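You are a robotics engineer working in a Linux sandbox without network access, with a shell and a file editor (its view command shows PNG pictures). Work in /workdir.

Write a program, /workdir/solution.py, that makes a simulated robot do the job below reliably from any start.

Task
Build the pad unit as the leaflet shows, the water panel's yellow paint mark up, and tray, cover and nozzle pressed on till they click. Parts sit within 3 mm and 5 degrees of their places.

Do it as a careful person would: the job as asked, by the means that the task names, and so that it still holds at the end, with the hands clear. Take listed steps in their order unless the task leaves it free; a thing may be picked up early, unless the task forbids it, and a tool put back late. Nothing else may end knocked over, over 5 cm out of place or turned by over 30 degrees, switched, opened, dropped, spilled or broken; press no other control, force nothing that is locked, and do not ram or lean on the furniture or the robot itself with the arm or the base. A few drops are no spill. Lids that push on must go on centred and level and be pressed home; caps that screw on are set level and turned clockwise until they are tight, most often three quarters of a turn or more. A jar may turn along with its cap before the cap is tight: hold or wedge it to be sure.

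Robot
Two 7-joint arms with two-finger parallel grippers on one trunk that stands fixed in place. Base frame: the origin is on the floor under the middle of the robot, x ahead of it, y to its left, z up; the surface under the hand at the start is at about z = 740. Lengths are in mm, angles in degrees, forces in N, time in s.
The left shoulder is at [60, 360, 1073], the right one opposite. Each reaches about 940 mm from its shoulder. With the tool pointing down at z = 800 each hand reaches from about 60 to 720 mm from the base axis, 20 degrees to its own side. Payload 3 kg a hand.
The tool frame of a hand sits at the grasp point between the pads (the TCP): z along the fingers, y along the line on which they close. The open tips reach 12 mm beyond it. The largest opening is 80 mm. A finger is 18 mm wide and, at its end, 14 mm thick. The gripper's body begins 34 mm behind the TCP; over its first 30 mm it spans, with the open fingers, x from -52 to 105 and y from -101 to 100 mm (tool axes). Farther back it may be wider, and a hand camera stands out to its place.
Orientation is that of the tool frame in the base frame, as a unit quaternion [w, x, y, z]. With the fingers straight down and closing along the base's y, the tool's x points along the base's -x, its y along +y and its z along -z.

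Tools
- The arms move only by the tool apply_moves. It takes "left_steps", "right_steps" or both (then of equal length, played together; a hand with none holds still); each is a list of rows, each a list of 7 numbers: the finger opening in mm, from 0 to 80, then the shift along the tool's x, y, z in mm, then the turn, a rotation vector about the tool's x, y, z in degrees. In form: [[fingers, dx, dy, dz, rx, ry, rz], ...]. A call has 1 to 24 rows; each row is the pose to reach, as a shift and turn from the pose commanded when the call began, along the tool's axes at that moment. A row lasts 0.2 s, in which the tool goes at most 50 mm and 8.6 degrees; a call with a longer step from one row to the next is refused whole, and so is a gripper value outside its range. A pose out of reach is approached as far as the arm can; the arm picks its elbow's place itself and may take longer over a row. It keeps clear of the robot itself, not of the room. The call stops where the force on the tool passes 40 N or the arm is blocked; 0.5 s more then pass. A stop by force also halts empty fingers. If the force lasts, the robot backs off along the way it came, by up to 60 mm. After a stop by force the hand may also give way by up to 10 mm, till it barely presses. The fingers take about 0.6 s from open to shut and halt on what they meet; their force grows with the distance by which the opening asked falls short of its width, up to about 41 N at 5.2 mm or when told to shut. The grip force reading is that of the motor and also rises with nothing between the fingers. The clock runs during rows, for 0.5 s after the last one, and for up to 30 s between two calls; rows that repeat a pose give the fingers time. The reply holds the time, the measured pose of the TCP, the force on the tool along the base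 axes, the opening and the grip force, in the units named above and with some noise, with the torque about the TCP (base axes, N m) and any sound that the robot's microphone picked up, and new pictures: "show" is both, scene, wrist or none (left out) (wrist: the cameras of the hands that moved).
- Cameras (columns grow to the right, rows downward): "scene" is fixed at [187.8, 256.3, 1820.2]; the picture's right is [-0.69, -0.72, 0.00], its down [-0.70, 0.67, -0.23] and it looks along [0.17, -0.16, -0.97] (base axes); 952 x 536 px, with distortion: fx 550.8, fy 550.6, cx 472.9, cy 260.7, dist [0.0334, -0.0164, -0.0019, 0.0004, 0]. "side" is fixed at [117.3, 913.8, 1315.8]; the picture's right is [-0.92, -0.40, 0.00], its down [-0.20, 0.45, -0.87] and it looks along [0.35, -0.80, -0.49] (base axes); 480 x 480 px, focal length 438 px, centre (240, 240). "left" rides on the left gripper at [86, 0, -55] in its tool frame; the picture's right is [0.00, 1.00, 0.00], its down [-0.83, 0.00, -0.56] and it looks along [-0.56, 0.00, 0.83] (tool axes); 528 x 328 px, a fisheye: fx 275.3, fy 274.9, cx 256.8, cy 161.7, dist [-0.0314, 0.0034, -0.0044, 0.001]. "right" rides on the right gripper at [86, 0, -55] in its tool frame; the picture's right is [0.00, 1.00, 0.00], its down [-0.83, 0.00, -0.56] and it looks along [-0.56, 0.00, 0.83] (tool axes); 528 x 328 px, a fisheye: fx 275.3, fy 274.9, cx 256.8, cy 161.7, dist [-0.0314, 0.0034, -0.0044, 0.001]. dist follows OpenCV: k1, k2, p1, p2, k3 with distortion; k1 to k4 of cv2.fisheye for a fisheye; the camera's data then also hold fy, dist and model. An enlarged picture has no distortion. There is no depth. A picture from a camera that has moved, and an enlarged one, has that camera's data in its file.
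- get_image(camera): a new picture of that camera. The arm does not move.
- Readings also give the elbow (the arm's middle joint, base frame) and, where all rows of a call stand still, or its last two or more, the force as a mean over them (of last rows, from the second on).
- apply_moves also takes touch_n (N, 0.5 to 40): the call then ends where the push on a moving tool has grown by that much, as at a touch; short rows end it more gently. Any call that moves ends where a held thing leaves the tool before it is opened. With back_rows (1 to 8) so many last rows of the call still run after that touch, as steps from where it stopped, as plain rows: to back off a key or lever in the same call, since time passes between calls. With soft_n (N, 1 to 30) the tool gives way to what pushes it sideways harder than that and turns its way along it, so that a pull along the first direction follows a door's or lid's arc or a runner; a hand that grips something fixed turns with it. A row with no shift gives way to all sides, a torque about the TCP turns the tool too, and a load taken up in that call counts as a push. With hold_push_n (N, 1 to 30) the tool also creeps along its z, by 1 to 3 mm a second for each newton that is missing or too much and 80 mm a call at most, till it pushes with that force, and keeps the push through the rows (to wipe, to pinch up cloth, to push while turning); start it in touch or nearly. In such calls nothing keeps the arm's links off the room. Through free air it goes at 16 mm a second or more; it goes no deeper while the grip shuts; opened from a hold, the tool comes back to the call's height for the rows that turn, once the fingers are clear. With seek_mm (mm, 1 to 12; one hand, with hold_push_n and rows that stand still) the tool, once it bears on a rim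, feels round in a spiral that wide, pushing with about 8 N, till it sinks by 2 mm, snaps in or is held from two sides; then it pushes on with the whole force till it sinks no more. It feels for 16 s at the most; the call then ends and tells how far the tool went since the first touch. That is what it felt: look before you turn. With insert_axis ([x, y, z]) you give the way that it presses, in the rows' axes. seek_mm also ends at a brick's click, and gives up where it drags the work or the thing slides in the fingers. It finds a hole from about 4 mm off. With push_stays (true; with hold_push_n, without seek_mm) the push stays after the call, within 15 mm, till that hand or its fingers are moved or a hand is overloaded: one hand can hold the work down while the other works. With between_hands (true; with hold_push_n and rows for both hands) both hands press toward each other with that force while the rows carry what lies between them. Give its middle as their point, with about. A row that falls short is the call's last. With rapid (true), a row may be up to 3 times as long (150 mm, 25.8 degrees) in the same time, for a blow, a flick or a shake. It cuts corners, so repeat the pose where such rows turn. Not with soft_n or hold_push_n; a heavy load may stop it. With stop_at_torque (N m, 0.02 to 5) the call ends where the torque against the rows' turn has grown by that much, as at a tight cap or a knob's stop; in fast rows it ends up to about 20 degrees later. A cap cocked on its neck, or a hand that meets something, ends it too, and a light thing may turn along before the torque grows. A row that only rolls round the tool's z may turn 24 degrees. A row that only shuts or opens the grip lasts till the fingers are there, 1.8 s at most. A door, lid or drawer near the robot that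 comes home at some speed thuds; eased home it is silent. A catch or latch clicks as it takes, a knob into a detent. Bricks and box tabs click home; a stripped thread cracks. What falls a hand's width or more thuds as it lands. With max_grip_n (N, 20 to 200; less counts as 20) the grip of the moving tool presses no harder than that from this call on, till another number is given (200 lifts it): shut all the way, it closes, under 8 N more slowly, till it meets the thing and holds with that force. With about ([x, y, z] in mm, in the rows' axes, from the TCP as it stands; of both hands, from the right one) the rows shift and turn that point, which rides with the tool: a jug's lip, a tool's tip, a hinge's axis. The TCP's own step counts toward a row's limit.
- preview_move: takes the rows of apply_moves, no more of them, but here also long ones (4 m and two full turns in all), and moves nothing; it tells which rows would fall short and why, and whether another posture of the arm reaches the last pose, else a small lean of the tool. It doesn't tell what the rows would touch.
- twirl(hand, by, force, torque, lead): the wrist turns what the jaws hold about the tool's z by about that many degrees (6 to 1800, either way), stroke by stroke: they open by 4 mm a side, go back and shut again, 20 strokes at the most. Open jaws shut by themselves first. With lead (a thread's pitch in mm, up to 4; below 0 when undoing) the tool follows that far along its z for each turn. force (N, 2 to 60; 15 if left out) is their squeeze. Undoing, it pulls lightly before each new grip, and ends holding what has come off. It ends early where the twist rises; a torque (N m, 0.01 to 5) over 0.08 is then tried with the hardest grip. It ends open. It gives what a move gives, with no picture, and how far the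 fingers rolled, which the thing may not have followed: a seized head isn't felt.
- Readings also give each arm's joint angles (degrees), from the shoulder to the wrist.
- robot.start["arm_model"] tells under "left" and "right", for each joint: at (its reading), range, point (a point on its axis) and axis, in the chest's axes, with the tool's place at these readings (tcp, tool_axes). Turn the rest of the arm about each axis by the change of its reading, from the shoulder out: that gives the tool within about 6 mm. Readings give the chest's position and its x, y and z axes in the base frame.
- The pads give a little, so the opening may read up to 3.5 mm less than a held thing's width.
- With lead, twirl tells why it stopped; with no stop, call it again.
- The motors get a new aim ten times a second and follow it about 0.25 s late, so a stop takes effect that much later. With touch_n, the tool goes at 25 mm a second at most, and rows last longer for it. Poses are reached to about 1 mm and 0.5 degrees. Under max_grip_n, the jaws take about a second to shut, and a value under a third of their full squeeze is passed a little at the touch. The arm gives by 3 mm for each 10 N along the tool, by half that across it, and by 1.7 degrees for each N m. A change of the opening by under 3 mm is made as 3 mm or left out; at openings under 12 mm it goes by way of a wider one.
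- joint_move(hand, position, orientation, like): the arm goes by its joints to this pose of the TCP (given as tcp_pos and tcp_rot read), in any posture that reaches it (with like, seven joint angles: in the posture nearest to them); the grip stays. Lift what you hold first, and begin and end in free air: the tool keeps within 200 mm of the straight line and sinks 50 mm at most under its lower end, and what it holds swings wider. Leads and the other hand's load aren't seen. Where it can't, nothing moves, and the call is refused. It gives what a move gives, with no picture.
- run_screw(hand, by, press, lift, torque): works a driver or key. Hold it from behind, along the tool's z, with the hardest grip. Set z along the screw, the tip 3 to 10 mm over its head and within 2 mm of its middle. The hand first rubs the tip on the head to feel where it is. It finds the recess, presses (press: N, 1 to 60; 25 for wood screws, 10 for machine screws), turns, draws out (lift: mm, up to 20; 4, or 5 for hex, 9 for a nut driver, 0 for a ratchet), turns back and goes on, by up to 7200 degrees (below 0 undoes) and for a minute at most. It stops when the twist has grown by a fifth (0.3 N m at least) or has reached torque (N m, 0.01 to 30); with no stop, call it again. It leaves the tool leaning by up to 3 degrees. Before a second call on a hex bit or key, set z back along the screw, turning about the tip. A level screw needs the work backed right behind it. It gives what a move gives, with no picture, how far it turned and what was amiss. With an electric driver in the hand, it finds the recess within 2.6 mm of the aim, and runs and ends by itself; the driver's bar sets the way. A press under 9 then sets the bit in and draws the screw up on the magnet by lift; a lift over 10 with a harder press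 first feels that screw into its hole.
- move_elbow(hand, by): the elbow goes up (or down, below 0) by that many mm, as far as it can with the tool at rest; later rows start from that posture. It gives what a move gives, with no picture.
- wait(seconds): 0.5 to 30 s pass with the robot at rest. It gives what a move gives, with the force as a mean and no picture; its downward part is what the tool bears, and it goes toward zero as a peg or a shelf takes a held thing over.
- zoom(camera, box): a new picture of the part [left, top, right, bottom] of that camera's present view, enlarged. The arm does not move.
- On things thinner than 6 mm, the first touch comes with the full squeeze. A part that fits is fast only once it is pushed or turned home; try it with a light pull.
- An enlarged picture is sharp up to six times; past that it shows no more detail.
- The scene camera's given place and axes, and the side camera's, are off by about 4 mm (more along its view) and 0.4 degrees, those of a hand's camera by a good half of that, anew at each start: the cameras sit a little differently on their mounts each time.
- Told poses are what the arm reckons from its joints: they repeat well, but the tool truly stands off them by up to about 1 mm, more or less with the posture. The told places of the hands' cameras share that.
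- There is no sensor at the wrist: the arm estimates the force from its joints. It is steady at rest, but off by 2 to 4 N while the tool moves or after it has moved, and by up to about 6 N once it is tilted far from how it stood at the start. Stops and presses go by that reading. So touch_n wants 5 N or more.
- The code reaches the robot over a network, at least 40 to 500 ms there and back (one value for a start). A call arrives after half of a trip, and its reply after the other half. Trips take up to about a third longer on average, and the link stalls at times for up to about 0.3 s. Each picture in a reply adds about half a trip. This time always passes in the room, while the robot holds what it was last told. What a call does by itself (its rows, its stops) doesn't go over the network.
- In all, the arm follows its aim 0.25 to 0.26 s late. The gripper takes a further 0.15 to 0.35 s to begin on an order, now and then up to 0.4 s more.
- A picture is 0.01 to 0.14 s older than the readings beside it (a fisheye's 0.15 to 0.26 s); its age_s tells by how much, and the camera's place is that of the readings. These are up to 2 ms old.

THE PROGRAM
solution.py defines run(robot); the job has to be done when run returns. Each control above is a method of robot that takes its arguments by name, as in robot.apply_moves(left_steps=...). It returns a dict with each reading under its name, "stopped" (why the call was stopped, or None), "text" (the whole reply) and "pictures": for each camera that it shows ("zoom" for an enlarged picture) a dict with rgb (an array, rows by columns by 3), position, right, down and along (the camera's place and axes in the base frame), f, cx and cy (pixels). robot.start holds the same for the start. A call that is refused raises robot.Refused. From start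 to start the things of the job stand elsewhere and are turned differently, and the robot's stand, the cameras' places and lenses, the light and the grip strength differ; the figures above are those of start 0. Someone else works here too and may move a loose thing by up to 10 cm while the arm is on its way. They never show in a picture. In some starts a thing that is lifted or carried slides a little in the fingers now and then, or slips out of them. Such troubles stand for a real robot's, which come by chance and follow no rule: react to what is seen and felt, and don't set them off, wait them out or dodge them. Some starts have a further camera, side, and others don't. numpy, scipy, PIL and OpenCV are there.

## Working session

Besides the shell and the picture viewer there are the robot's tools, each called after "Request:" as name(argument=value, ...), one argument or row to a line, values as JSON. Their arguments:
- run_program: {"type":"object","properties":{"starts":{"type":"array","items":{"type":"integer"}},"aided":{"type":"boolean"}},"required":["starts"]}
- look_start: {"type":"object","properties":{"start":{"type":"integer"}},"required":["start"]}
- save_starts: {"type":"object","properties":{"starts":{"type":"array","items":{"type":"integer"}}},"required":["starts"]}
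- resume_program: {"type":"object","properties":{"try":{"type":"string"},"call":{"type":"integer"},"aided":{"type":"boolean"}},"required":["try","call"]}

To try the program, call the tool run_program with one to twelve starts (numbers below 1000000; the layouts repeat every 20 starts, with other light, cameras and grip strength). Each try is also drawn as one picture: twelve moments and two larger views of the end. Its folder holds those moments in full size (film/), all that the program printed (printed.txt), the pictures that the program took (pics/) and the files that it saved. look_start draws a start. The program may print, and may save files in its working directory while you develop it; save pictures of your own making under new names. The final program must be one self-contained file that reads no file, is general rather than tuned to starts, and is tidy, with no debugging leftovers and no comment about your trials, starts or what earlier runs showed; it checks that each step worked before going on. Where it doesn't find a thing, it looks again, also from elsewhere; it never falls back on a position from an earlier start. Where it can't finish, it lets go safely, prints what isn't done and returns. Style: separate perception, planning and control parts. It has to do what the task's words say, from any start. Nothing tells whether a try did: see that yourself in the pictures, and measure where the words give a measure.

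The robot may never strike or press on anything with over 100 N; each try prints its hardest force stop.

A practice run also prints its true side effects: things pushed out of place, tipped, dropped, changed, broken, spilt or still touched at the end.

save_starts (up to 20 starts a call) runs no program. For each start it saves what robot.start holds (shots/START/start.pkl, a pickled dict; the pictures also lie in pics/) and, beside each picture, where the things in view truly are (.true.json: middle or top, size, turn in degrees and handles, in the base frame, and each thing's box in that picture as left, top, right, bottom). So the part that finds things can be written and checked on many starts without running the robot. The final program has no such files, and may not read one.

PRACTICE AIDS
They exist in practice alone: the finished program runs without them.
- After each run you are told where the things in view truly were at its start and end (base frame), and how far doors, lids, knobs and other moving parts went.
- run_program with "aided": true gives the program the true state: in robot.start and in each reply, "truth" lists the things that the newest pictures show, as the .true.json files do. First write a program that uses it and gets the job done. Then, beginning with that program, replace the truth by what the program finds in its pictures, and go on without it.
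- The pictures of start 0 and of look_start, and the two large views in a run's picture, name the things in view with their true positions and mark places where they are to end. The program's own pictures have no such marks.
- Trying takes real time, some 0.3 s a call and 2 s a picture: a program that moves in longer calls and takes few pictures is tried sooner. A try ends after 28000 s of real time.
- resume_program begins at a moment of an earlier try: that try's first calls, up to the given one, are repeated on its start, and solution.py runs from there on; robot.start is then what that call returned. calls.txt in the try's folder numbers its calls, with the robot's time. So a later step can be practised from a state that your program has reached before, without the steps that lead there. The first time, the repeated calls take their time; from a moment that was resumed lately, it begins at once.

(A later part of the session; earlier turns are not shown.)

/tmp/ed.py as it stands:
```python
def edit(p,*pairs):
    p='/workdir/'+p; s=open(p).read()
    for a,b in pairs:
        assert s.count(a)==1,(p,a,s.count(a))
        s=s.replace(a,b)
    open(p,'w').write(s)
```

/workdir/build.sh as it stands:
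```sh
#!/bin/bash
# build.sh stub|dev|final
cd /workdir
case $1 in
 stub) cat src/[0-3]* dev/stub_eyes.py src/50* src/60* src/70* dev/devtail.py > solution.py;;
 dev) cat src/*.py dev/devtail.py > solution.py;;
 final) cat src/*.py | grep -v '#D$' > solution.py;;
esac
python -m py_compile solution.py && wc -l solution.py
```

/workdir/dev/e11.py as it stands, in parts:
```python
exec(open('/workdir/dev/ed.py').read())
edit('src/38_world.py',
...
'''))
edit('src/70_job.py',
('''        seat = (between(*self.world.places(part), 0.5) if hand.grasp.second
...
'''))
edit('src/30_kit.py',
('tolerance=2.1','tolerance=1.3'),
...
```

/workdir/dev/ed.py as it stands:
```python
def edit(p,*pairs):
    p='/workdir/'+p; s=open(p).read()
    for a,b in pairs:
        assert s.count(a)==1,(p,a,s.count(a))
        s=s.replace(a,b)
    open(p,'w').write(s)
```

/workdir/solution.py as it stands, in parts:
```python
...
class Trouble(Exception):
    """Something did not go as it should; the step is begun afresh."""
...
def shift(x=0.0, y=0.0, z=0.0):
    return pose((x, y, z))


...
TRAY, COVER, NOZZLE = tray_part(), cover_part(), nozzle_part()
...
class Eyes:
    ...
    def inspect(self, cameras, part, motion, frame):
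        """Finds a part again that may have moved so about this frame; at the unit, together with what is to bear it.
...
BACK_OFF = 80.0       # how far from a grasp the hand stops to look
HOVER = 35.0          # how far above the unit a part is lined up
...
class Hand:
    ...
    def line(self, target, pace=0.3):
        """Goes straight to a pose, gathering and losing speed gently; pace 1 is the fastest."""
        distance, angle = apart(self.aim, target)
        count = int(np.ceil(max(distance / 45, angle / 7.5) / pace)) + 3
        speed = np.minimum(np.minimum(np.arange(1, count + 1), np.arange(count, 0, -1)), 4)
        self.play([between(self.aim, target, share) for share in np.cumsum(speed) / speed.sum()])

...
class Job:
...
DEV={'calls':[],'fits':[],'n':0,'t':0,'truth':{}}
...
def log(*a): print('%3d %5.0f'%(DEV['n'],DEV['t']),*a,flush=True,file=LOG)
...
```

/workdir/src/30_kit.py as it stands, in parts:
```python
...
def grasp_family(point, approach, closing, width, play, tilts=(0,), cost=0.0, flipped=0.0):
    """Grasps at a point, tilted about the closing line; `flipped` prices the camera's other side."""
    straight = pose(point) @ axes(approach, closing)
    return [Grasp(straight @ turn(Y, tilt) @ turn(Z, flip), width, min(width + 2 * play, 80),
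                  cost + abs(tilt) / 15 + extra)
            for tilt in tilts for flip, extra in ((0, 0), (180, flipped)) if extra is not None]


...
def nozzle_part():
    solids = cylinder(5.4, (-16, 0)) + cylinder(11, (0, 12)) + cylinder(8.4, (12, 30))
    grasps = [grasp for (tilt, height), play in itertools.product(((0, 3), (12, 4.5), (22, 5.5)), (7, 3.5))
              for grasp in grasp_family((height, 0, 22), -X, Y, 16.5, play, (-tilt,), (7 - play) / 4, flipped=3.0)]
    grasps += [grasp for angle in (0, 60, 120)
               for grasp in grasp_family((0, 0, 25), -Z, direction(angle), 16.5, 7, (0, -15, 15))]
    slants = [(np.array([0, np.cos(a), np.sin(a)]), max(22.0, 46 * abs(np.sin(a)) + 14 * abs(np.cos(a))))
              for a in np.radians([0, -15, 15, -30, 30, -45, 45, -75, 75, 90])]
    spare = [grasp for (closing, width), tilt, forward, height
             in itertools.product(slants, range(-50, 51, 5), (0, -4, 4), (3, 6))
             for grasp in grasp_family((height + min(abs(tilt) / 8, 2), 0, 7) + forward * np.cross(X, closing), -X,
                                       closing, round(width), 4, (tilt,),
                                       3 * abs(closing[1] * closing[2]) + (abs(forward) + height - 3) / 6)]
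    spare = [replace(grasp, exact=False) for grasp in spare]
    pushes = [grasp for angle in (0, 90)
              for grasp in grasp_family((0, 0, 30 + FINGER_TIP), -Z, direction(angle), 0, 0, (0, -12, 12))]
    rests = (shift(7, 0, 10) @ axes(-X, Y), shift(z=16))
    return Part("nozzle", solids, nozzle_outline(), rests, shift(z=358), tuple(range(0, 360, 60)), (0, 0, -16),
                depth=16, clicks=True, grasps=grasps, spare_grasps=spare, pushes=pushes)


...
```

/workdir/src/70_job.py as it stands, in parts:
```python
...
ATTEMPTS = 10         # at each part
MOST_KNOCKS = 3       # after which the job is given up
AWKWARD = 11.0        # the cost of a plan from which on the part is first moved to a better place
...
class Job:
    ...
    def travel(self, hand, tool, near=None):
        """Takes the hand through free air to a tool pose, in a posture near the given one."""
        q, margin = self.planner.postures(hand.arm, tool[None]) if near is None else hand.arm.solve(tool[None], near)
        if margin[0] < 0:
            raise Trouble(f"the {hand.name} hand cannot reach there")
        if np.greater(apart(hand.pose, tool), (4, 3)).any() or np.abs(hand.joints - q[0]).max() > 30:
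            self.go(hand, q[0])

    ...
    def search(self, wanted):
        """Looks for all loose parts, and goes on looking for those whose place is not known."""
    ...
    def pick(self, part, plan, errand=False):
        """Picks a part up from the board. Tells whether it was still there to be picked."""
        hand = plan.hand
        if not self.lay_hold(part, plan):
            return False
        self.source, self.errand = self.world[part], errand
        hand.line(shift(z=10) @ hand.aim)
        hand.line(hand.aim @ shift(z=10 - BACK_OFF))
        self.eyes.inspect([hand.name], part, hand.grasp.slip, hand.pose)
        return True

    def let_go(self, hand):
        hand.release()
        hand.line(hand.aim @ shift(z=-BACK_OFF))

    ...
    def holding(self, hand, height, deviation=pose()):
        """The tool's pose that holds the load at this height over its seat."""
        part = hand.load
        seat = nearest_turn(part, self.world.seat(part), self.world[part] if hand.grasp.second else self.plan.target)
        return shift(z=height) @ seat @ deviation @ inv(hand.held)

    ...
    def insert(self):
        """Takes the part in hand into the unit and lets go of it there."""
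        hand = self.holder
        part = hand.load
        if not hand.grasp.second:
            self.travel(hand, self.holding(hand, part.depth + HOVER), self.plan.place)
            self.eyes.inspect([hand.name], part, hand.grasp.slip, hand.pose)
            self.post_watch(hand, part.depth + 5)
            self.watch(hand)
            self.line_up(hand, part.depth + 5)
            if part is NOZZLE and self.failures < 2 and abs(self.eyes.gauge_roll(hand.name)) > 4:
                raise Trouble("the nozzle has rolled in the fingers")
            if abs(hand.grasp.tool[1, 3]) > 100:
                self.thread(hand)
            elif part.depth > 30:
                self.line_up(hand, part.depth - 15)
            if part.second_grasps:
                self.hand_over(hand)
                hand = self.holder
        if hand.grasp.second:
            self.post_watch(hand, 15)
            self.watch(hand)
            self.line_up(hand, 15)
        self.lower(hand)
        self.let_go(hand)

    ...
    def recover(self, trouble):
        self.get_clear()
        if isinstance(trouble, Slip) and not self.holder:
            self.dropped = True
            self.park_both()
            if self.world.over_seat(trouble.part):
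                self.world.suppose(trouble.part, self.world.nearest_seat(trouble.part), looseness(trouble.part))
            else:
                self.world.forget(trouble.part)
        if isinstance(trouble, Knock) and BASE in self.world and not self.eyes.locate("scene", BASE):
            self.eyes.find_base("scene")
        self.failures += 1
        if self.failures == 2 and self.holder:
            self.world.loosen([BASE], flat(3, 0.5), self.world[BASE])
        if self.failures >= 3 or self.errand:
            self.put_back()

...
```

```bash
cd /workdir && cat > dev/e12.py <<'EOF'
exec(open('/workdir/dev/ed.py').read())
edit('src/70_job.py',
('''MOST_KNOCKS = 3 ''','''GRIP_TRIES = 3        # at putting a part in, before it is put back and gripped anew
MOST_KNOCKS = 3 '''),
('''        hand.line(hand.aim @ shift(z=10 - BACK_OFF))
        self.eyes.inspect(''','''        hand.line(hand.aim @ shift(z=10 - BACK_OFF))
        self.check_hold(hand)
        self.eyes.inspect('''),
('''    def let_go(self, hand):
''','''    def check_hold(self, hand):
        """The nozzle's barrel is held near the fingertips. If they close further, it is sliding out."""
        if hand.load is NOZZLE and hand.grasp.exact and hand.width < hand.grip_width - 0.6:
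            self.failures = GRIP_TRIES
            raise Trouble("the nozzle has slid to the fingertips")

    def let_go(self, hand):
'''),
('''            self.travel(hand, self.holding(hand, part.depth + HOVER), self.plan.place)
''','''            self.travel(hand, self.holding(hand, part.depth + HOVER), self.plan.place)
            self.check_hold(hand)
'''),
('''        if self.failures >= 3 or self.errand:''','''        if self.failures >= GRIP_TRIES or self.errand:'''),
)
EOF
python dev/e12.py && ./build.sh dev && python -m py_compile solution.py && echo ok
```

```text
2688 solution.py
ok
```

Request:
run_program(
  starts=[163],
  aided=true,
)

```text
start 163: the program ran to its end; ended at 538 s after 419 calls; force stops 0; side effects: none; picture: runs/050_start163/film.png
truly, at the start (base frame, mm): drain strainer middle [491.0, -212.0, 764.0], turned -103.0 degrees; short pad frame middle [529.0, 357.0, 780.0], turned -90.0 degrees; small water panel middle [530.0, -280.0, 878.0], turned -32.0 degrees; black water tray middle [430.0, 35.0, 777.0], turned -90.0 degrees; splash cover middle [555.0, 357.0, 765.0], turned 0.0 degrees; feed nozzle middle [513.0, -92.0, 762.0], turned -69.0 degrees; drain base middle [590.0, 35.0, 804.0], turned -90.0 degrees; pad kit board middle [530.0, 80.0, 761.0], turned -90.0 degrees; blue work t-shirt middle [758.0, -458.0, 788.0], its own corners (two of the hem, then the upper outer ends) [[749.0, -365.0, 749.0], [777.0, -469.0, 746.0], [628.0, -378.0, 756.0], [817.0, -389.0, 745.0]], the middle of its top edge [725.0, -567.0, 749.0], 12% lying open; white laundry tote middle [735.0, -466.0, 777.0], turned -180.0 degrees
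truly, at the end (base frame, mm): drain strainer middle [590.0, 35.0, 770.0], turned -168.0 degrees; short pad frame middle [590.0, 35.0, 933.0], turned -90.0 degrees; small water panel middle [589.0, 36.0, 938.0], turned -90.0 degrees; black water tray middle [590.0, 35.0, 1065.0], turned -90.0 degrees; splash cover middle [590.0, 35.0, 1096.0], turned -90.0 degrees; feed nozzle middle [590.0, 35.0, 1117.0], turned 89.0 degrees
The pad unit is built.
```

```bash
cd /workdir && cat runs/050_start163/printed.txt; awk '/plan nozzle/{f=1} f' runs/050_start163/log.txt | cut -c1-200 | head -30; grep -c . runs/050_start163/log.txt;  diff <(grep " grip \| plan " runs/050_start163/log.txt | cut -c1-100) <(grep " grip \| plan " runs/049_start163/log.txt | head -14| cut -c1-100)
```

```text
The pad unit is built.
374   469 plan nozzle ('right', '8.6', array([   4.,    0.,   22.,   -0., -102.,   -0.]), 30.5, array([ 30.,  14.,   0., 146., -13.,   9.,  21.]), array([ 590.,   36., 1110.]))
377   474 follow right 3 5.7s 72.0 want [ 30  14   0 146 -13   9  21] off 0.3
379   476 #80 follow 0.79:-1*,0.80:-6,0.81:-11 r nozzle 0.79 d0.3/0.0 T-B[ 0.9 -0.9 -0.4] y-69.0 t90
379   476 moved by 0.3
384   484 #81 follow 0.78:-3*,0.78:-7,0.77:-13 r nozzle 0.78 d0.1/0.0 T-B[ 1.  -0.8 -0.3] y-69.0 t90
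384   484 moved by 0.1
386   487 grip right nozzle 15.6 37.8 [2.1 0.1 2. ]
388   491 #82 follow 0.00:0,0.00:-3,0.00:-6 NONE  nozzle 0.00 d0.0/0.0 T-B[ 15.3   4.9 -79.2] y-69.0 t90
392   497 follow right 4 6.0s 91.0 want [  44    1    0  119 -104   44  -60] off 4.8
394   498 #83 follow 0.61:-4*,0.61:-7,0.62:-12 r nozzle 0.61 d0.9/0.1 T-B[ 0.1 -0.2 -2.2] y92.0 t1; cover 0.52 d0.2/0.0 T-B[0.1 0.3 0.1] y-90.0 t0; tray 0.00 d0.1/0.0 T-B[0.1 0.4 0.1] y-90.0 t0
394   498 views left 32 [([17, 99, 111], 8.7, 10.7), ([34, 191, 216], 11.7, 12.7), ([24, 138, 156], 9.5, 12.7)]
396   504 follow left 2 5.2s 72.0 want [ 13  37   0  59  42 110  -1] off 1.9
399   505 #84 follow 0.84:22*,0.87:19,0.87:12 lr nozzle 0.84 d1.2/1.0 T-B[-0.5 -0.3 -0.9] y92.0 t1; cover 0.73 d0.1/0.0 T-B[0.2 0.3 0.1] y-90.0 t0; tray 0.91 d0.1/0.0 T-B[0.2 0.4 0.1] y-90.0 t0
399   505   > nozzle off [ 0.3  0.3 49.5 -0.7 -0.5 -0. ] doubt [0.28 0.5  0.36] ('slid', array([-1.4, -0.1, -0.2,  0.2, -0.4,  0.8]))
404   509 #85 follow 0.83:27*,0.85:21,0.85:15 lrs nozzle 0.83 d0.5/0.5 T-B[-0.4 -0.4 -0.1] y92.0 t1; cover 0.79 d0.1/0.0 T-B[0.1 0.3 0.2] y-90.0 t0; tray 0.92 d0.1/0.1 T-B[0.1 0.4 0.1] y-90.0 t0
404   509   > nozzle off [ 0.4  0.4 20.7  0.1  0.6  0.1] doubt [0.29 0.45 0.44] ('slid', array([-1.5, -0. , -0.2,  0.4, -0. ,  0.5]))
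405   509 roll 3  T-B[-0.4 -0.4 -0.1] y92.0 t1
406   514 down [ 0.2 -0.3  9. ] False [2.8 1.9 0.6]
407   519 TEXT ['heard: snap']
407   519 press [-0.4 -0.3 -1.1] True [1.8 2.2 4.3]
413   525 #86 follow 0.78:35*,0.80:34,0.81:27 lrs nozzle 0.78 d0.3/0.4 T-B[-0.2 -0.7  0.8] y89.0 t1; cover 0.76 d0.2/0.0 T-B[ 0.3 -0.7  0.1] y-90.0 t0; tray 0.83 d0.2/0.0 T-B[ 0.3 -0.6  0. ] y-90.0 t0
413   525   > FINAL True nozzle off [-0.4  0.  -1.2  0.1  0.3 -0.4] doubt [0.22 0.27 0.23]
415   530 follow left 2 5.5s 72.0 want [-28 -32   0 131   0  81 -28] off 0.5
417   535 follow right 2 4.8s 99.0 want [-28 -32   0 131   0  81 -28] off 0.2
418   538 cpu 46.700717350999994
418   538 END base [590.  35. 804.] strainer [  0.   0. -34.] frame [  0.   0. 129.] panel [ -1.   1. 134.] tray [  0.   0. 261.] cover [  0.   0. 292.] nozzle [  0.   0. 313.]
234
2,13c2,14
<  37    39 grip left strainer 36.3 37.8 [-0.4  2.1  1.9]
<  78    88 plan frame ('right', '5.6', array([ -23., -128.,  112.,  127.,    0.,  127.]), 40.3, array
<  90   109 grip right frame 12.1 37.7 [ 2.7 -0.4 -0.4]
< 156   184 plan panel ('right', '8.1', array([   0., -106.,   60.,  -69.,  -69.,  -69.]), 69, array([
< 166   202 grip right panel 41.0 38.2 [ 1.1 -1.6  0.3]
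< 216   269 grip left panel 41.0 37.2 [-3.5  0.5 -0.5]
< 272   332 plan tray ('right', '3.9', array([   0.,  -12.,    1.,  127., -127.,    0.]), 80, array([ 
< 283   350 grip right tray 70.2 38.2 [ 1.7 -0.5  0.2]
< 326   401 plan cover ('left', '7.1', array([  0.,   0.,  -3., 127., 127.,   0.]), 45, array([  0.,  
< 337   418 grip left cover 26.1 38.3 [-0.5  2.9  0.8]
< 374   469 plan nozzle ('right', '8.6', array([   4.,    0.,   22.,   -0., -102.,   -0.]), 30.5, arra
< 386   487 grip right nozzle 15.6 37.8 [2.1 0.1 2. ]
---
>  37    41 grip left strainer 36.3 38.3 [0.4 0.7 1.3]
>  78    90 plan frame ('right', '5.6', array([ -23., -128.,  112.,  127.,    0.,  127.]), 40.3, array
>  90   112 grip right frame 12.1 37.9 [ 1.9 -0.1  1. ]
> 156   190 plan panel ('right', '8.1', array([   0., -106.,   60.,  -69.,  -69.,  -69.]), 69, array([
> 166   208 grip right panel 41.0 38.0 [0.1 0.7 2.1]
> 216   280 grip left panel 41.0 37.8 [-0.4  1.2 -1. ]
> 272   345 plan tray ('right', '3.9', array([   0.,  -12.,    1.,  127., -127.,    0.]), 80, array([ 
> 284   363 grip right tray 70.2 38.1 [-0.3  0.4  0.8]
> 329   416 plan cover ('left', '7.1', array([  0.,   0.,  -3., 127., 127.,   0.]), 45, array([  0.,  
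> 340   434 grip left cover 26.1 38.5 [-1.3  0.7 -1.6]
> 377   484 plan nozzle ('right', '8.7', array([   4.,    0.,   22.,   -0., -102.,   -0.]), 30.5, arra
> 389   502 grip right nozzle 15.6 38.3 [ 2.6 -0.7  0.3]
> 464   603 plan nozzle None
```

```bash
cd /workdir && ./build.sh dev && cat >> solution.py <<'EOF'

_ch=Job.check_hold
def _check(self,hand):
    if hand.load is NOZZLE and hand.grasp.exact:
        DEV['checks']=DEV.get('checks',0)+1
        log('check',DEV['checks'],hand.width,hand.grip_width)
        if DEV['checks'] in (1,3):
            keep=hand.grip_width; hand.grip_width+=1
            try: _ch(self,hand)
            finally: hand.grip_width=keep
    _ch(self,hand)
Job.check_hold=_check
EOF
python -m py_compile solution.py && echo ok
```

```text
2688 solution.py
ok
```

Request:
run_program(
  starts=[163,150,122],
  aided=true,
)

```text
start 163: the program ran to its end; ended at 741 s after 542 calls; force stops 0; side effects: none; picture: runs/051_start163/film.png
truly, at the start (base frame, mm): drain strainer middle [491.0, -212.0, 764.0], turned -103.0 degrees; short pad frame middle [529.0, 357.0, 780.0], turned -90.0 degrees; small water panel middle [530.0, -280.0, 878.0], turned -32.0 degrees; black water tray middle [430.0, 35.0, 777.0], turned -90.0 degrees; splash cover middle [555.0, 357.0, 765.0], turned 0.0 degrees; feed nozzle middle [513.0, -92.0, 762.0], turned -69.0 degrees; drain base middle [590.0, 35.0, 804.0], turned -90.0 degrees; pad kit board middle [530.0, 80.0, 761.0], turned -90.0 degrees; blue work t-shirt middle [758.0, -458.0, 788.0], its own corners (two of the hem, then the upper outer ends) [[749.0, -365.0, 749.0], [777.0, -469.0, 746.0], [628.0, -378.0, 756.0], [817.0, -389.0, 745.0]], the middle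 of its top edge [725.0, -567.0, 749.0], 12% lying open; white laundry tote middle [735.0, -466.0, 777.0], turned -180.0 degrees
truly, at the end (base frame, mm): drain strainer middle [590.0, 35.0, 770.0], turned -158.0 degrees; short pad frame middle [590.0, 36.0, 933.0], turned -90.0 degrees; small water panel middle [591.0, 35.0, 938.0], turned -90.0 degrees; black water tray middle [590.0, 36.0, 1065.0], turned -90.0 degrees; splash cover middle [590.0, 36.0, 1096.0], turned -90.0 degrees; feed nozzle middle [590.0, 36.0, 1117.0], turned 91.0 degrees
Trouble: the tray slipped out of the fingers.
Trouble: the nozzle has slid to the fingertips.
Trouble: the nozzle has slid to the fingertips.
Trouble: the fingers closed to 21 mm on the nozzle.
The pad unit is built.

start 150: the program ran to its end; ended at 780 s after 556 calls; force stops 0; side effects: none; picture: runs/051_start150/film.png
truly, at the start (base frame, mm): drain strainer middle [514.0, -214.0, 764.0], turned 37.0 degrees; short pad frame middle [579.0, 307.0, 780.0], turned -90.0 degrees; small water panel middle [580.0, -330.0, 878.0], turned -32.0 degrees; black water tray middle [480.0, -15.0, 777.0], turned -90.0 degrees; splash cover middle [605.0, 307.0, 765.0], turned 0.0 degrees; feed nozzle middle [600.0, -259.0, 762.0], turned -70.0 degrees; pad kit board middle [580.0, 30.0, 761.0], turned -90.0 degrees; drain base middle [640.0, -15.0, 804.0], turned -90.0 degrees
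truly, at the end (base frame, mm): drain strainer middle [640.0, -13.0, 770.0], turned 90.0 degrees; short pad frame middle [639.0, -15.0, 933.0], turned -90.0 degrees; small water panel middle [640.0, -14.0, 938.0], turned -90.0 degrees; black water tray middle [639.0, -15.0, 1065.0], turned -90.0 degrees; splash cover middle [639.0, -15.0, 1096.0], turned -90.0 degrees; feed nozzle middle [639.0, -15.0, 1117.0], turned 90.0 degrees
Trouble: the nozzle has slid to the fingertips.
Trouble: the nozzle has slid to the fingertips.
Trouble: the fingers closed to 21 mm on the nozzle.
The pad unit is built.

start 122: the program ran to its end; ended at 849 s after 568 calls; force stops 0; side effects: none; picture: runs/051_start122/film.png
truly, at the start (base frame, mm): drain strainer middle [486.0, -315.0, 764.0], turned 78.0 degrees; short pad frame middle [579.0, 207.0, 780.0], turned -90.0 degrees; small water panel middle [580.0, -430.0, 878.0], turned -37.0 degrees; black water tray middle [448.0, -145.0, 777.0], turned -85.0 degrees; splash cover middle [605.0, 207.0, 765.0], turned 0.0 degrees; feed nozzle middle [565.0, -12.0, 762.0], turned 179.0 degrees; pad kit board middle [580.0, -70.0, 761.0], turned -90.0 degrees; drain base middle [640.0, -115.0, 804.0], turned -90.0 degrees
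truly, at the end (base frame, mm): drain strainer middle [639.0, -115.0, 770.0], turned 131.0 degrees; short pad frame middle [640.0, -114.0, 933.0], turned -90.0 degrees; small water panel middle [641.0, -115.0, 938.0], turned -90.0 degrees; black water tray middle [640.0, -114.0, 1065.0], turned -90.0 degrees; splash cover middle [640.0, -114.0, 1096.0], turned -90.0 degrees; feed nozzle middle [640.0, -115.0, 1117.0], turned 90.0 degrees
Trouble: the nozzle has slid to the fingertips.
Trouble: the nozzle has slid to the fingertips.
Trouble: the fingers closed to 21 mm on the nozzle.
The pad unit is built.
```

```bash
cd /workdir && awk '/plan nozzle/{f=1} f' runs/051_start150/log.txt | grep -v " follow \(left\|right\)\| views " | cut -c1-190 | head -60
```

```text
408   530 plan nozzle None
408   530 aside nozzle ('right', '6.2', array([  4.,   0.,   7.,  74., -62., -62.]), 54, array([ 13.,  21.,   0., 128., -19.,  31., -80.]), array([466., -47., 762.]))
412   542 #80 follow 0.86:2*,0.87:-2,0.87:-7 r nozzle 0.86 d0.5/0.0 T-B[ 0.2 -1.   0.3] y-70.0 t90
412   542 moved by 0.5
417   550 #81 follow 0.86:5*,0.86:-1,0.86:-7 r nozzle 0.86 d0.1/0.0 T-B[ 0.3 -1.   0.3] y-70.0 t90
417   550 moved by 0.1
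419   554 grip right nozzle 45.4 33.2 [ 1.2 -0.6 -0.4]
423   559 #82 follow 0.84:3*,0.85:-2,0.87:-7 r nozzle 0.84 d0.6/0.3 T-B[-0.1 -0.1 -0.1] y-70.0 t90
429   566 #83 follow 0.83:5*,0.84:-1,0.86:-7 r nozzle 0.83 d0.1/0.1 T-B[ 0.4  0.1 -0.1] y-70.0 t90
435   577 #84 follow 0.84:-3*,0.85:-6,0.85:-10 r nozzle 0.84 d0.5/0.3 T-B[-0.1 -0.5 -0.4] y-70.0 t90
435   577 moved by 0.6
435   577 plan nozzle ('right', '6.9', array([  3.,   0.,  22.,  -0., -90.,  -0.]), 30.5, array([ 38.,  14.,   0., 139.,  -0.,  27.,  19.]), array([ 639.,  -15., 1111.]))
440   584 #85 follow 0.81:-1*,0.78:-7,0.81:-11 r nozzle 0.81 d0.2/0.2 T-B[-0.3 -0.4 -0.4] y-70.0 t90
440   584 moved by 0.3
445   592 #86 follow 0.73:-1*,0.73:-7,0.75:-12 r nozzle 0.73 d0.1/0.1 T-B[-0.2 -0.4 -0.4] y-70.0 t90
445   592 moved by 0.1
447   596 grip right nozzle 15.7 33.0 [ 1.7 -2.7 -0.6]
449   600 check 1 15.7 15.7
449   600 TROUBLE the nozzle has slid to the fingertips
450   602 #87 follow 0.00:0,0.00:-3,0.00:-6 NONE  nozzle 0.00 d0.0/0.0 T-B[ -0.3   0.3 -60.5] y-70.0 t90
459   617 #88 follow 0.82:1*,0.82:-3,0.82:-7 s nozzle 0.82 d0.4/0.2 T-B[-0.8 -0.1 -0.2] y-70.0 t90
459   617 plan nozzle ('right', '8.5', array([  3.,   0.,  22.,  -0., -90.,  -0.]), 30.5, array([ 38.,  14.,   0., 139.,  -0.,  27.,  19.]), array([ 639.,  -15., 1111.]))
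463   623 #89 follow 0.79:-1*,0.80:-6,0.80:-12 r nozzle 0.79 d0.1/0.0 T-B[-0.8 -0.  -0.1] y-70.0 t90
463   623 moved by 0.1
468   632 #90 follow 0.76:-1*,0.78:-6,0.79:-12 r nozzle 0.76 d0.1/0.0 T-B[-0.7 -0.1 -0.1] y-70.0 t90
468   632 moved by 0.1
470   636 grip right nozzle 15.7 32.9 [ 0.4 -1.4  1.5]
472   640 check 2 15.7 15.7
472   640 #91 follow 0.00:0,0.00:-3,0.00:-6 NONE  nozzle 0.00 d0.0/0.0 T-B[ -1.4   0.6 -79.8] y-70.0 t90
476   648 check 3 15.7 15.7
476   648 TROUBLE the nozzle has slid to the fingertips
480   656 #92 follow 0.00:0,0.00:-3,0.00:-6 NONE  nozzle 0.00 d0.0/0.0
489   672 #93 follow 0.81:0*,0.81:-3,0.81:-8 s nozzle 0.81 d0.3/0.2 T-B[-0.6 -0.7  0.4] y-70.0 t90
489   672 plan nozzle ('left', '9.6', array([   6.,    0.,   22.,   -0., -112.,   -0.]), 30.5, array([ 87.,  26., -34., 130., -18.,  24.,  93.]), array([ 639.,  -15., 1111.]))
495   681 #94 follow 0.79:-2*,0.80:-6,0.80:-12 l nozzle 0.79 d0.1/0.0 T-B[-0.7 -0.7  0.4] y-70.0 t90
495   681 moved by 0.1
500   689 #95 follow 0.75:-1*,0.76:-6,0.78:-11 l nozzle 0.75 d0.1/0.0 T-B[-0.7 -0.7  0.4] y-70.0 t90
500   689 moved by 0.1
502   693 grip left nozzle 21.4 32.7 [-0.5  0.2  0.7]
503   695 TROUBLE the fingers closed to 21 mm on the nozzle
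510   707 #96 follow 0.82:5*,0.82:-1,0.81:-7 s nozzle 0.82 d0.3/0.1 T-B[-0.5  0.   0.4] y-70.0 t90
510   707 plan nozzle ('right', '10.0', array([  3.,   0.,  22.,  -0., -90.,  -0.]), 30.5, array([ 38.,  14.,   0., 139.,  -0.,  27.,  18.]), array([ 639.,  -15., 1111.]))
514   713 #97 follow 0.83:0*,0.83:-5,0.83:-10 r nozzle 0.83 d0.0/0.0 T-B[-0.5 -0.   0.4] y-70.0 t90
514   713 moved by 0.0
519   722 #98 follow 0.76:-2*,0.76:-7,0.78:-12 r nozzle 0.76 d0.1/0.0 T-B[-0.5  0.   0.3] y-70.0 t90
519   722 moved by 0.1
521   726 grip right nozzle 15.7 33.3 [ 1.1 -0.3  1.9]
523   730 check 4 15.7 15.7
523   730 #99 follow 0.00:0,0.00:-3,0.00:-6 NONE  nozzle 0.00 d0.0/0.0 T-B[ -1.3   0.6 -80.1] y-70.0 t90
527   738 check 5 15.7 15.7
529   739 #100 follow 0.60:-2*,0.60:-6,0.62:-11 r nozzle 0.60 d0.2/0.1 T-B[-0.2 -0.1  0.3] y90.0 t0; cover 0.54 d0.0/0.0 T-B[ 0.  -0.1 -0. ] y-90.0 t0; tray 0.00 d0.0/0.0 T-B[ 0.  -0.1 -0. ]
535   745 #101 follow 0.86:23*,0.86:16,0.87:9 lrs nozzle 0.86 d0.3/0.3 T-B[-0.   0.3  0.6] y90.0 t0; cover 0.75 d0.2/0.1 T-B[ 0.2 -0.3  0. ] y-90.0 t0; tray 0.77 d0.1/0.1 T-B[ 0.  -0.2 -0. ]
535   745   > nozzle off [-0.1  0.6 50.9  0.1 -0.1  0. ] doubt [0.25 0.56 0.26] ('slid', array([-0. ,  0.1,  0. , -0. , -0.2,  0. ]))
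540   750 #102 follow 0.85:28*,0.86:19,0.86:13 lrs nozzle 0.85 d0.1/0.2 T-B[ 0.2 -0.1 -0.1] y90.0 t0; cover 0.74 d0.1/0.0 T-B[ 0.2 -0.3  0.1] y-90.0 t0; tray 0.83 d0.0/0.0 T-B[ 0.  -0.3  0. 
540   750   > nozzle off [ 0.   0.2 20.7  0.1 -0.3  0.1] doubt [0.22 0.5  0.24] ('slid', array([-0. ,  0.2,  0.1, -0.1, -0.3, -0.1]))
541   750 roll 0  T-B[ 0.2 -0.1 -0.1] y90.0 t0
542   756 down [-0.  -0.2  4.2] False [ 3.2  1.1 -0.4]
543   761 TEXT ['heard: snap']
543   761 press [-1.1 -0.1 -1.9] True [2.3 0.5 3.2]
549   766 #103 follow 0.82:40*,0.82:36,0.82:30 lrs nozzle 0.82 d0.9/0.5 T-B[-0.2 -0.7  0.9] y90.0 t0; cover 0.78 d0.1/0.0 T-B[ 0.2 -0.4 -0. ] y-90.0 t0; tray 0.83 d0.0/0.0 T-B[ 0.1 -0.3  0. 
```

```bash
cd /workdir && python - <<'EOF'
import re,glob,collections
S=collections.defaultdict(list)
for f in sorted(glob.glob('runs/0[345]*/log.txt')):
    if f<'runs/035': continue
    L=open(f).read().splitlines(); last=None
    for l in L:
        m=re.search(r"(plan|aside) nozzle \('(\w+)', '([\d.]+)', array\(\[(.*?)\]",l)
        if m: last=(m[1],[round(float(x)) for x in m[4].split(',')])
        m=re.search(r"grip \w+ nozzle ([\d.]+)",l)
        if m and last and last[0]=='plan': S[tuple(last[1])].append(float(m[1]))
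for k,v in S.items(): print(k,len(v),sorted(v)[:2],sorted(v)[-5:])
EOF
grep -n "def gripper_solids" -A14 src/*.py; grep -n "def closing_solids" -A10 src/*.py; grep -n "def nozzle_outline" -A12 src/*.py
```

```text
(3, 0, 22, 0, -90, 0) 61 [15.4, 15.4] [15.7, 15.7, 15.8, 15.8, 15.8]
(4, 0, 22, 0, -102, 0) 4 [15.6, 15.6] [15.6, 15.6, 15.7, 15.8]
(6, 0, 22, 0, -112, 0) 3 [21.4, 21.4] [21.4, 21.4, 21.4]
src/25_robot.py:15:def gripper_solids(opening):
src/25_robot.py-16-    finger = box(9, (0, 14), (-8, FINGER_TIP)) + box(10, (3, 20), (-21, -8)) + box(11, (6, 26), (-34, -21))
src/25_robot.py-17-    return GRIPPER_BODY + finger.at(shift(y=opening / 2)).mirrored(Y)
src/25_robot.py-18-
src/25_robot.py-19-
src/25_robot.py-20-def closing_solids(opening):
src/25_robot.py-21-    """The gripper, with the room that its fingers sweep as they close."""
src/25_robot.py-22-    return gripper_solids(opening) + box(9, opening / 2, (-8, FINGER_TIP))
src/25_robot.py-23-
src/25_robot.py-24-
src/25_robot.py-25-class Arm:
src/25_robot.py-26-    """The kinematics of one arm. Each method works on many postures at once."""
src/25_robot.py-27-
src/25_robot.py-28-    EASY = np.array([0, 0, 0, 115, 0, 70, 0.0])
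src/25_robot.py-29-    RADII = np.array([70, 70, 70, 85, 60, 60, 50, 40, 42, 54, 54, 50, 48, 48, 48.0])
src/25_robot.py:20:def closing_solids(opening):
src/25_robot.py-21-    """The gripper, with the room that its fingers sweep as they close."""
src/25_robot.py-22-    return gripper_solids(opening) + box(9, opening / 2, (-8, FINGER_TIP))
src/25_robot.py-23-
src/25_robot.py-24-
src/25_robot.py-25-class Arm:
src/25_robot.py-26-    """The kinematics of one arm. Each method works on many postures at once."""
src/25_robot.py-27-
src/25_robot.py-28-    EASY = np.array([0, 0, 0, 115, 0, 70, 0.0])
src/25_robot.py-29-    RADII = np.array([70, 70, 70, 85, 60, 60, 50, 40, 42, 54, 54, 50, 48, 48, 48.0])
src/25_robot.py-30-
src/29_shapes.py:96:def nozzle_outline():
src/29_shapes.py-97-    body = cylinder(5.5, (-16, 0)) + cylinder(10.8, (0, 12)) + cylinder(8.5, (12, 26)) + cylinder(7.3, (26, 30))
src/29_shapes.py-98-    rings = [circle(radius, z, count=6) for radius, z in ((4.3, -15.9), (10.3, 0), (10.5, 12), (8.2, 25.8), (7.15, 30))]
src/29_shapes.py-99-    nut = bar([11.5 * direction(angle) + 0.8 * Z for angle in range(30, 360, 60)], 10.4 * Z)
src/29_shapes.py-100-    return Outline(body, rings, [barrel(5.4, -14.5, -0.5), nut, barrel(8.4, 12.5, 25.5), barrel(7.3, 26.5, 29.5)],
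src/29_shapes.py-101-                   colour(warm=(0.1, 9), green=(0.075, 9)), token=([straight((0, 0, 18), (0, 0, 31))[0]], WARM),
src/29_shapes.py-102-                   reversal=shift(z=14) @ turn(X, 180))
src/29_shapes.py-103-
src/29_shapes.py-104-
```

```bash
cd /workdir && cat > dev/e13.py <<'EOF'
exec(open('/workdir/dev/ed.py').read())
edit('src/30_kit.py',
('''    grasps = [grasp for (tilt, height), play in itertools.product(((0, 3), (12, 4.5), (22, 5.5)), (7, 3.5))
              for grasp in grasp_family((height, 0, 22), -X, Y, 16.5, play, (-tilt,), (7 - play) / 4, flipped=3.0)]
''','''    clear_of_nut = {0: (3, 0, 22), -12: (4.5, 0, 24), -22: (5.5, 0, 26)}      # by the fingers' tilt
    grasps = [grasp for (tilt, point), play in itertools.product(clear_of_nut.items(), (7, 3.5))
              for grasp in grasp_family(point, -X, Y, 16.5, play, (tilt,), (7 - play) / 4, flipped=3.0)]
'''))
EOF
python dev/e13.py && ./build.sh dev && cat >> solution.py <<'EOF'

_r2=run
def run(robot):
    want=26 if robot.start['pictures']['scene']['rgb'].sum()%3 else 24
    for g in NOZZLE.grasps:
        if g.tool[0,3]>1 and abs(g.tool[2,3]-want)>.1: g.cost+=3
        elif g.tool[0,3]>1: g.cost-=1.5
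    _r2(robot)
EOF
python -m py_compile solution.py && echo ok
```

```text
2689 solution.py
ok
```

Request:
run_program(
  starts=[163,150,122,105,111,114],
  aided=true,
)

```text
start 163: the program ran to its end; ended at 582 s after 445 calls; force stops 0; side effects: none; picture: runs/052_start163/film.png
truly, at the start (base frame, mm): drain strainer middle [491.0, -212.0, 764.0], turned -103.0 degrees; short pad frame middle [529.0, 357.0, 780.0], turned -90.0 degrees; small water panel middle [530.0, -280.0, 878.0], turned -32.0 degrees; black water tray middle [430.0, 35.0, 777.0], turned -90.0 degrees; splash cover middle [555.0, 357.0, 765.0], turned 0.0 degrees; feed nozzle middle [513.0, -92.0, 762.0], turned -69.0 degrees; drain base middle [590.0, 35.0, 804.0], turned -90.0 degrees; pad kit board middle [530.0, 80.0, 761.0], turned -90.0 degrees; blue work t-shirt middle [758.0, -458.0, 788.0], its own corners (two of the hem, then the upper outer ends) [[749.0, -365.0, 749.0], [777.0, -469.0, 746.0], [628.0, -378.0, 756.0], [817.0, -389.0, 745.0]], the middle of its top edge [725.0, -567.0, 749.0], 12% lying open; white laundry tote middle [735.0, -466.0, 777.0], turned -180.0 degrees
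truly, at the end (base frame, mm): drain strainer middle [590.0, 35.0, 770.0], turned -158.0 degrees; short pad frame middle [591.0, 37.0, 933.0], turned -90.0 degrees; small water panel middle [591.0, 37.0, 938.0], turned -90.0 degrees; black water tray middle [591.0, 37.0, 1065.0], turned -90.0 degrees; splash cover middle [591.0, 37.0, 1096.0], turned -90.0 degrees; feed nozzle middle [591.0, 37.0, 1117.0], turned 90.0 degrees
Trouble: the tray slipped out of the fingers.
The pad unit is built.

start 150: the program ran to its end; ended at 658 s after 473 calls; force stops 0; side effects: none; picture: runs/052_start150/film.png
truly, at the start (base frame, mm): drain strainer middle [514.0, -214.0, 764.0], turned 37.0 degrees; short pad frame middle [579.0, 307.0, 780.0], turned -90.0 degrees; small water panel middle [580.0, -330.0, 878.0], turned -32.0 degrees; black water tray middle [480.0, -15.0, 777.0], turned -90.0 degrees; splash cover middle [605.0, 307.0, 765.0], turned 0.0 degrees; feed nozzle middle [600.0, -259.0, 762.0], turned -70.0 degrees; pad kit board middle [580.0, 30.0, 761.0], turned -90.0 degrees; drain base middle [640.0, -15.0, 804.0], turned -90.0 degrees
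truly, at the end (base frame, mm): drain strainer middle [639.0, -14.0, 770.0], turned 91.0 degrees; short pad frame middle [639.0, -15.0, 933.0], turned -90.0 degrees; small water panel middle [639.0, -15.0, 938.0], turned -90.0 degrees; black water tray middle [639.0, -15.0, 1065.0], turned -90.0 degrees; splash cover middle [639.0, -15.0, 1096.0], turned -90.0 degrees; feed nozzle middle [639.0, -15.0, 1117.0], turned -26.0 degrees
The pad unit is built.

start 122: the program ran to its end; ended at 726 s after 495 calls; force stops 0; side effects: none; picture: runs/052_start122/film.png
truly, at the start (base frame, mm): drain strainer middle [486.0, -315.0, 764.0], turned 78.0 degrees; short pad frame middle [579.0, 207.0, 780.0], turned -90.0 degrees; small water panel middle [580.0, -430.0, 878.0], turned -37.0 degrees; black water tray middle [448.0, -145.0, 777.0], turned -85.0 degrees; splash cover middle [605.0, 207.0, 765.0], turned 0.0 degrees; feed nozzle middle [565.0, -12.0, 762.0], turned 179.0 degrees; pad kit board middle [580.0, -70.0, 761.0], turned -90.0 degrees; drain base middle [640.0, -115.0, 804.0], turned -90.0 degrees
truly, at the end (base frame, mm): drain strainer middle [639.0, -116.0, 770.0], turned 135.0 degrees; short pad frame middle [640.0, -116.0, 933.0], turned -90.0 degrees; small water panel middle [641.0, -116.0, 938.0], turned -90.0 degrees; black water tray middle [640.0, -116.0, 1065.0], turned -90.0 degrees; splash cover middle [640.0, -116.0, 1096.0], turned -90.0 degrees; feed nozzle middle [640.0, -115.0, 1117.0], turned 91.0 degrees
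The pad unit is built.

start 105: the program ran to its end; ended at 573 s after 454 calls; force stops 0; side effects: none; picture: runs/052_start105/film.png
truly, at the start (base frame, mm): drain strainer middle [414.0, -208.0, 764.0], turned 7.0 degrees; short pad frame middle [479.0, 307.0, 780.0], turned -90.0 degrees; small water panel middle [480.0, -330.0, 878.0], turned -64.0 degrees; black water tray middle [349.0, -38.0, 777.0], turned 102.0 degrees; splash cover middle [505.0, 307.0, 765.0], turned 0.0 degrees; feed nozzle middle [369.0, -264.0, 762.0], turned -73.0 degrees; pad leaflet middle [832.0, 147.0, 873.0], turned -99.0 degrees; drain base middle [540.0, -15.0, 804.0], turned -90.0 degrees; blue work t-shirt middle [708.0, -508.0, 788.0], its own corners (two of the hem, then the upper outer ends) [[699.0, -415.0, 749.0], [727.0, -518.0, 746.0], [578.0, -427.0, 756.0], [767.0, -439.0, 745.0]], the middle of its top edge [676.0, -617.0, 749.0], 12% lying open; pad kit board middle [480.0, 30.0, 761.0], turned -90.0 degrees; white laundry tote middle [685.0, -516.0, 777.0], turned -180.0 degrees
truly, at the end (base frame, mm): drain strainer middle [539.0, -14.0, 770.0], turned 60.0 degrees; short pad frame middle [540.0, -13.0, 933.0], turned -90.0 degrees; small water panel middle [539.0, -15.0, 938.0], turned -90.0 degrees; black water tray middle [540.0, -13.0, 1065.0], turned -90.0 degrees; splash cover middle [540.0, -13.0, 1096.0], turned -90.0 degrees; feed nozzle middle [540.0, -13.0, 1117.0], turned 90.0 degrees
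Trouble: no free way for the left hand.
Trouble: no free way for the left hand.
The pad unit is built.

start 111: the program ran to its end; ended at 811 s after 536 calls; force stops 0; side effects: none; picture: runs/052_start111/film.png
truly, at the start (base frame, mm): drain strainer middle [349.0, -269.0, 764.0], turned 159.0 degrees; short pad frame middle [429.0, 307.0, 780.0], turned -90.0 degrees; small water panel middle [430.0, -330.0, 878.0], turned -41.0 degrees; black water tray middle [330.0, -15.0, 777.0], turned -90.0 degrees; splash cover middle [455.0, 307.0, 765.0], turned 0.0 degrees; feed nozzle middle [374.0, -218.0, 762.0], turned 16.0 degrees; drain base middle [490.0, -15.0, 804.0], turned -90.0 degrees; pad kit board middle [430.0, 30.0, 761.0], turned -90.0 degrees; blue work t-shirt middle [658.0, -508.0, 788.0], its own corners (two of the hem, then the upper outer ends) [[649.0, -415.0, 749.0], [677.0, -519.0, 746.0], [528.0, -428.0, 756.0], [717.0, -439.0, 745.0]], the middle of its top edge [625.0, -617.0, 749.0], 12% lying open; white laundry tote middle [635.0, -516.0, 777.0], turned -180.0 degrees
truly, at the end (base frame, mm): drain strainer middle [490.0, -15.0, 770.0], turned -136.0 degrees; short pad frame middle [491.0, -14.0, 933.0], turned -90.0 degrees; small water panel middle [491.0, -14.0, 938.0], turned 90.0 degrees; black water tray middle [491.0, -14.0, 1065.0], turned -89.0 degrees; splash cover middle [491.0, -14.0, 1096.0], turned -90.0 degrees; feed nozzle middle [491.0, -13.0, 1117.0], turned 90.0 degrees
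Trouble: the panel did not sit well.
The pad unit is built.

start 114: the program ran to its end; ended at 718 s after 549 calls; force stops 0; side effects: none; picture: runs/052_start114/film.png
truly, at the start (base frame, mm): drain strainer middle [501.0, -175.0, 764.0], turned 177.0 degrees; short pad frame middle [529.0, 307.0, 780.0], turned -90.0 degrees; small water panel middle [530.0, -330.0, 878.0], turned -33.0 degrees; black water tray middle [414.0, -68.0, 777.0], turned -85.0 degrees; splash cover middle [555.0, 307.0, 765.0], turned 0.0 degrees; feed nozzle middle [574.0, -202.0, 762.0], turned -98.0 degrees; pad leaflet middle [909.0, 163.0, 873.0], turned -95.0 degrees; drain base middle [590.0, -15.0, 804.0], turned -90.0 degrees; blue work t-shirt middle [758.0, -508.0, 788.0], its own corners (two of the hem, then the upper outer ends) [[749.0, -414.0, 749.0], [777.0, -518.0, 746.0], [628.0, -427.0, 756.0], [817.0, -439.0, 745.0]], the middle of its top edge [726.0, -617.0, 749.0], 12% lying open; white laundry tote middle [735.0, -516.0, 777.0], turned -180.0 degrees; pad kit board middle [530.0, 30.0, 761.0], turned -90.0 degrees; red plug middle [624.0, 488.0, 747.0], turned -90.0 degrees
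truly, at the end (base frame, mm): drain strainer middle [589.0, -15.0, 770.0], turned -155.0 degrees; short pad frame middle [591.0, -13.0, 933.0], turned -90.0 degrees; small water panel middle [591.0, -14.0, 938.0], turned -90.0 degrees; black water tray middle [591.0, -13.0, 1065.0], turned -90.0 degrees; splash cover middle [591.0, -13.0, 1096.0], turned -89.0 degrees; feed nozzle middle [591.0, -13.0, 1117.0], turned 91.0 degrees
Trouble: the strainer slipped out of the fingers.
Trouble: the panel did not sit well.
The pad unit is built.
```

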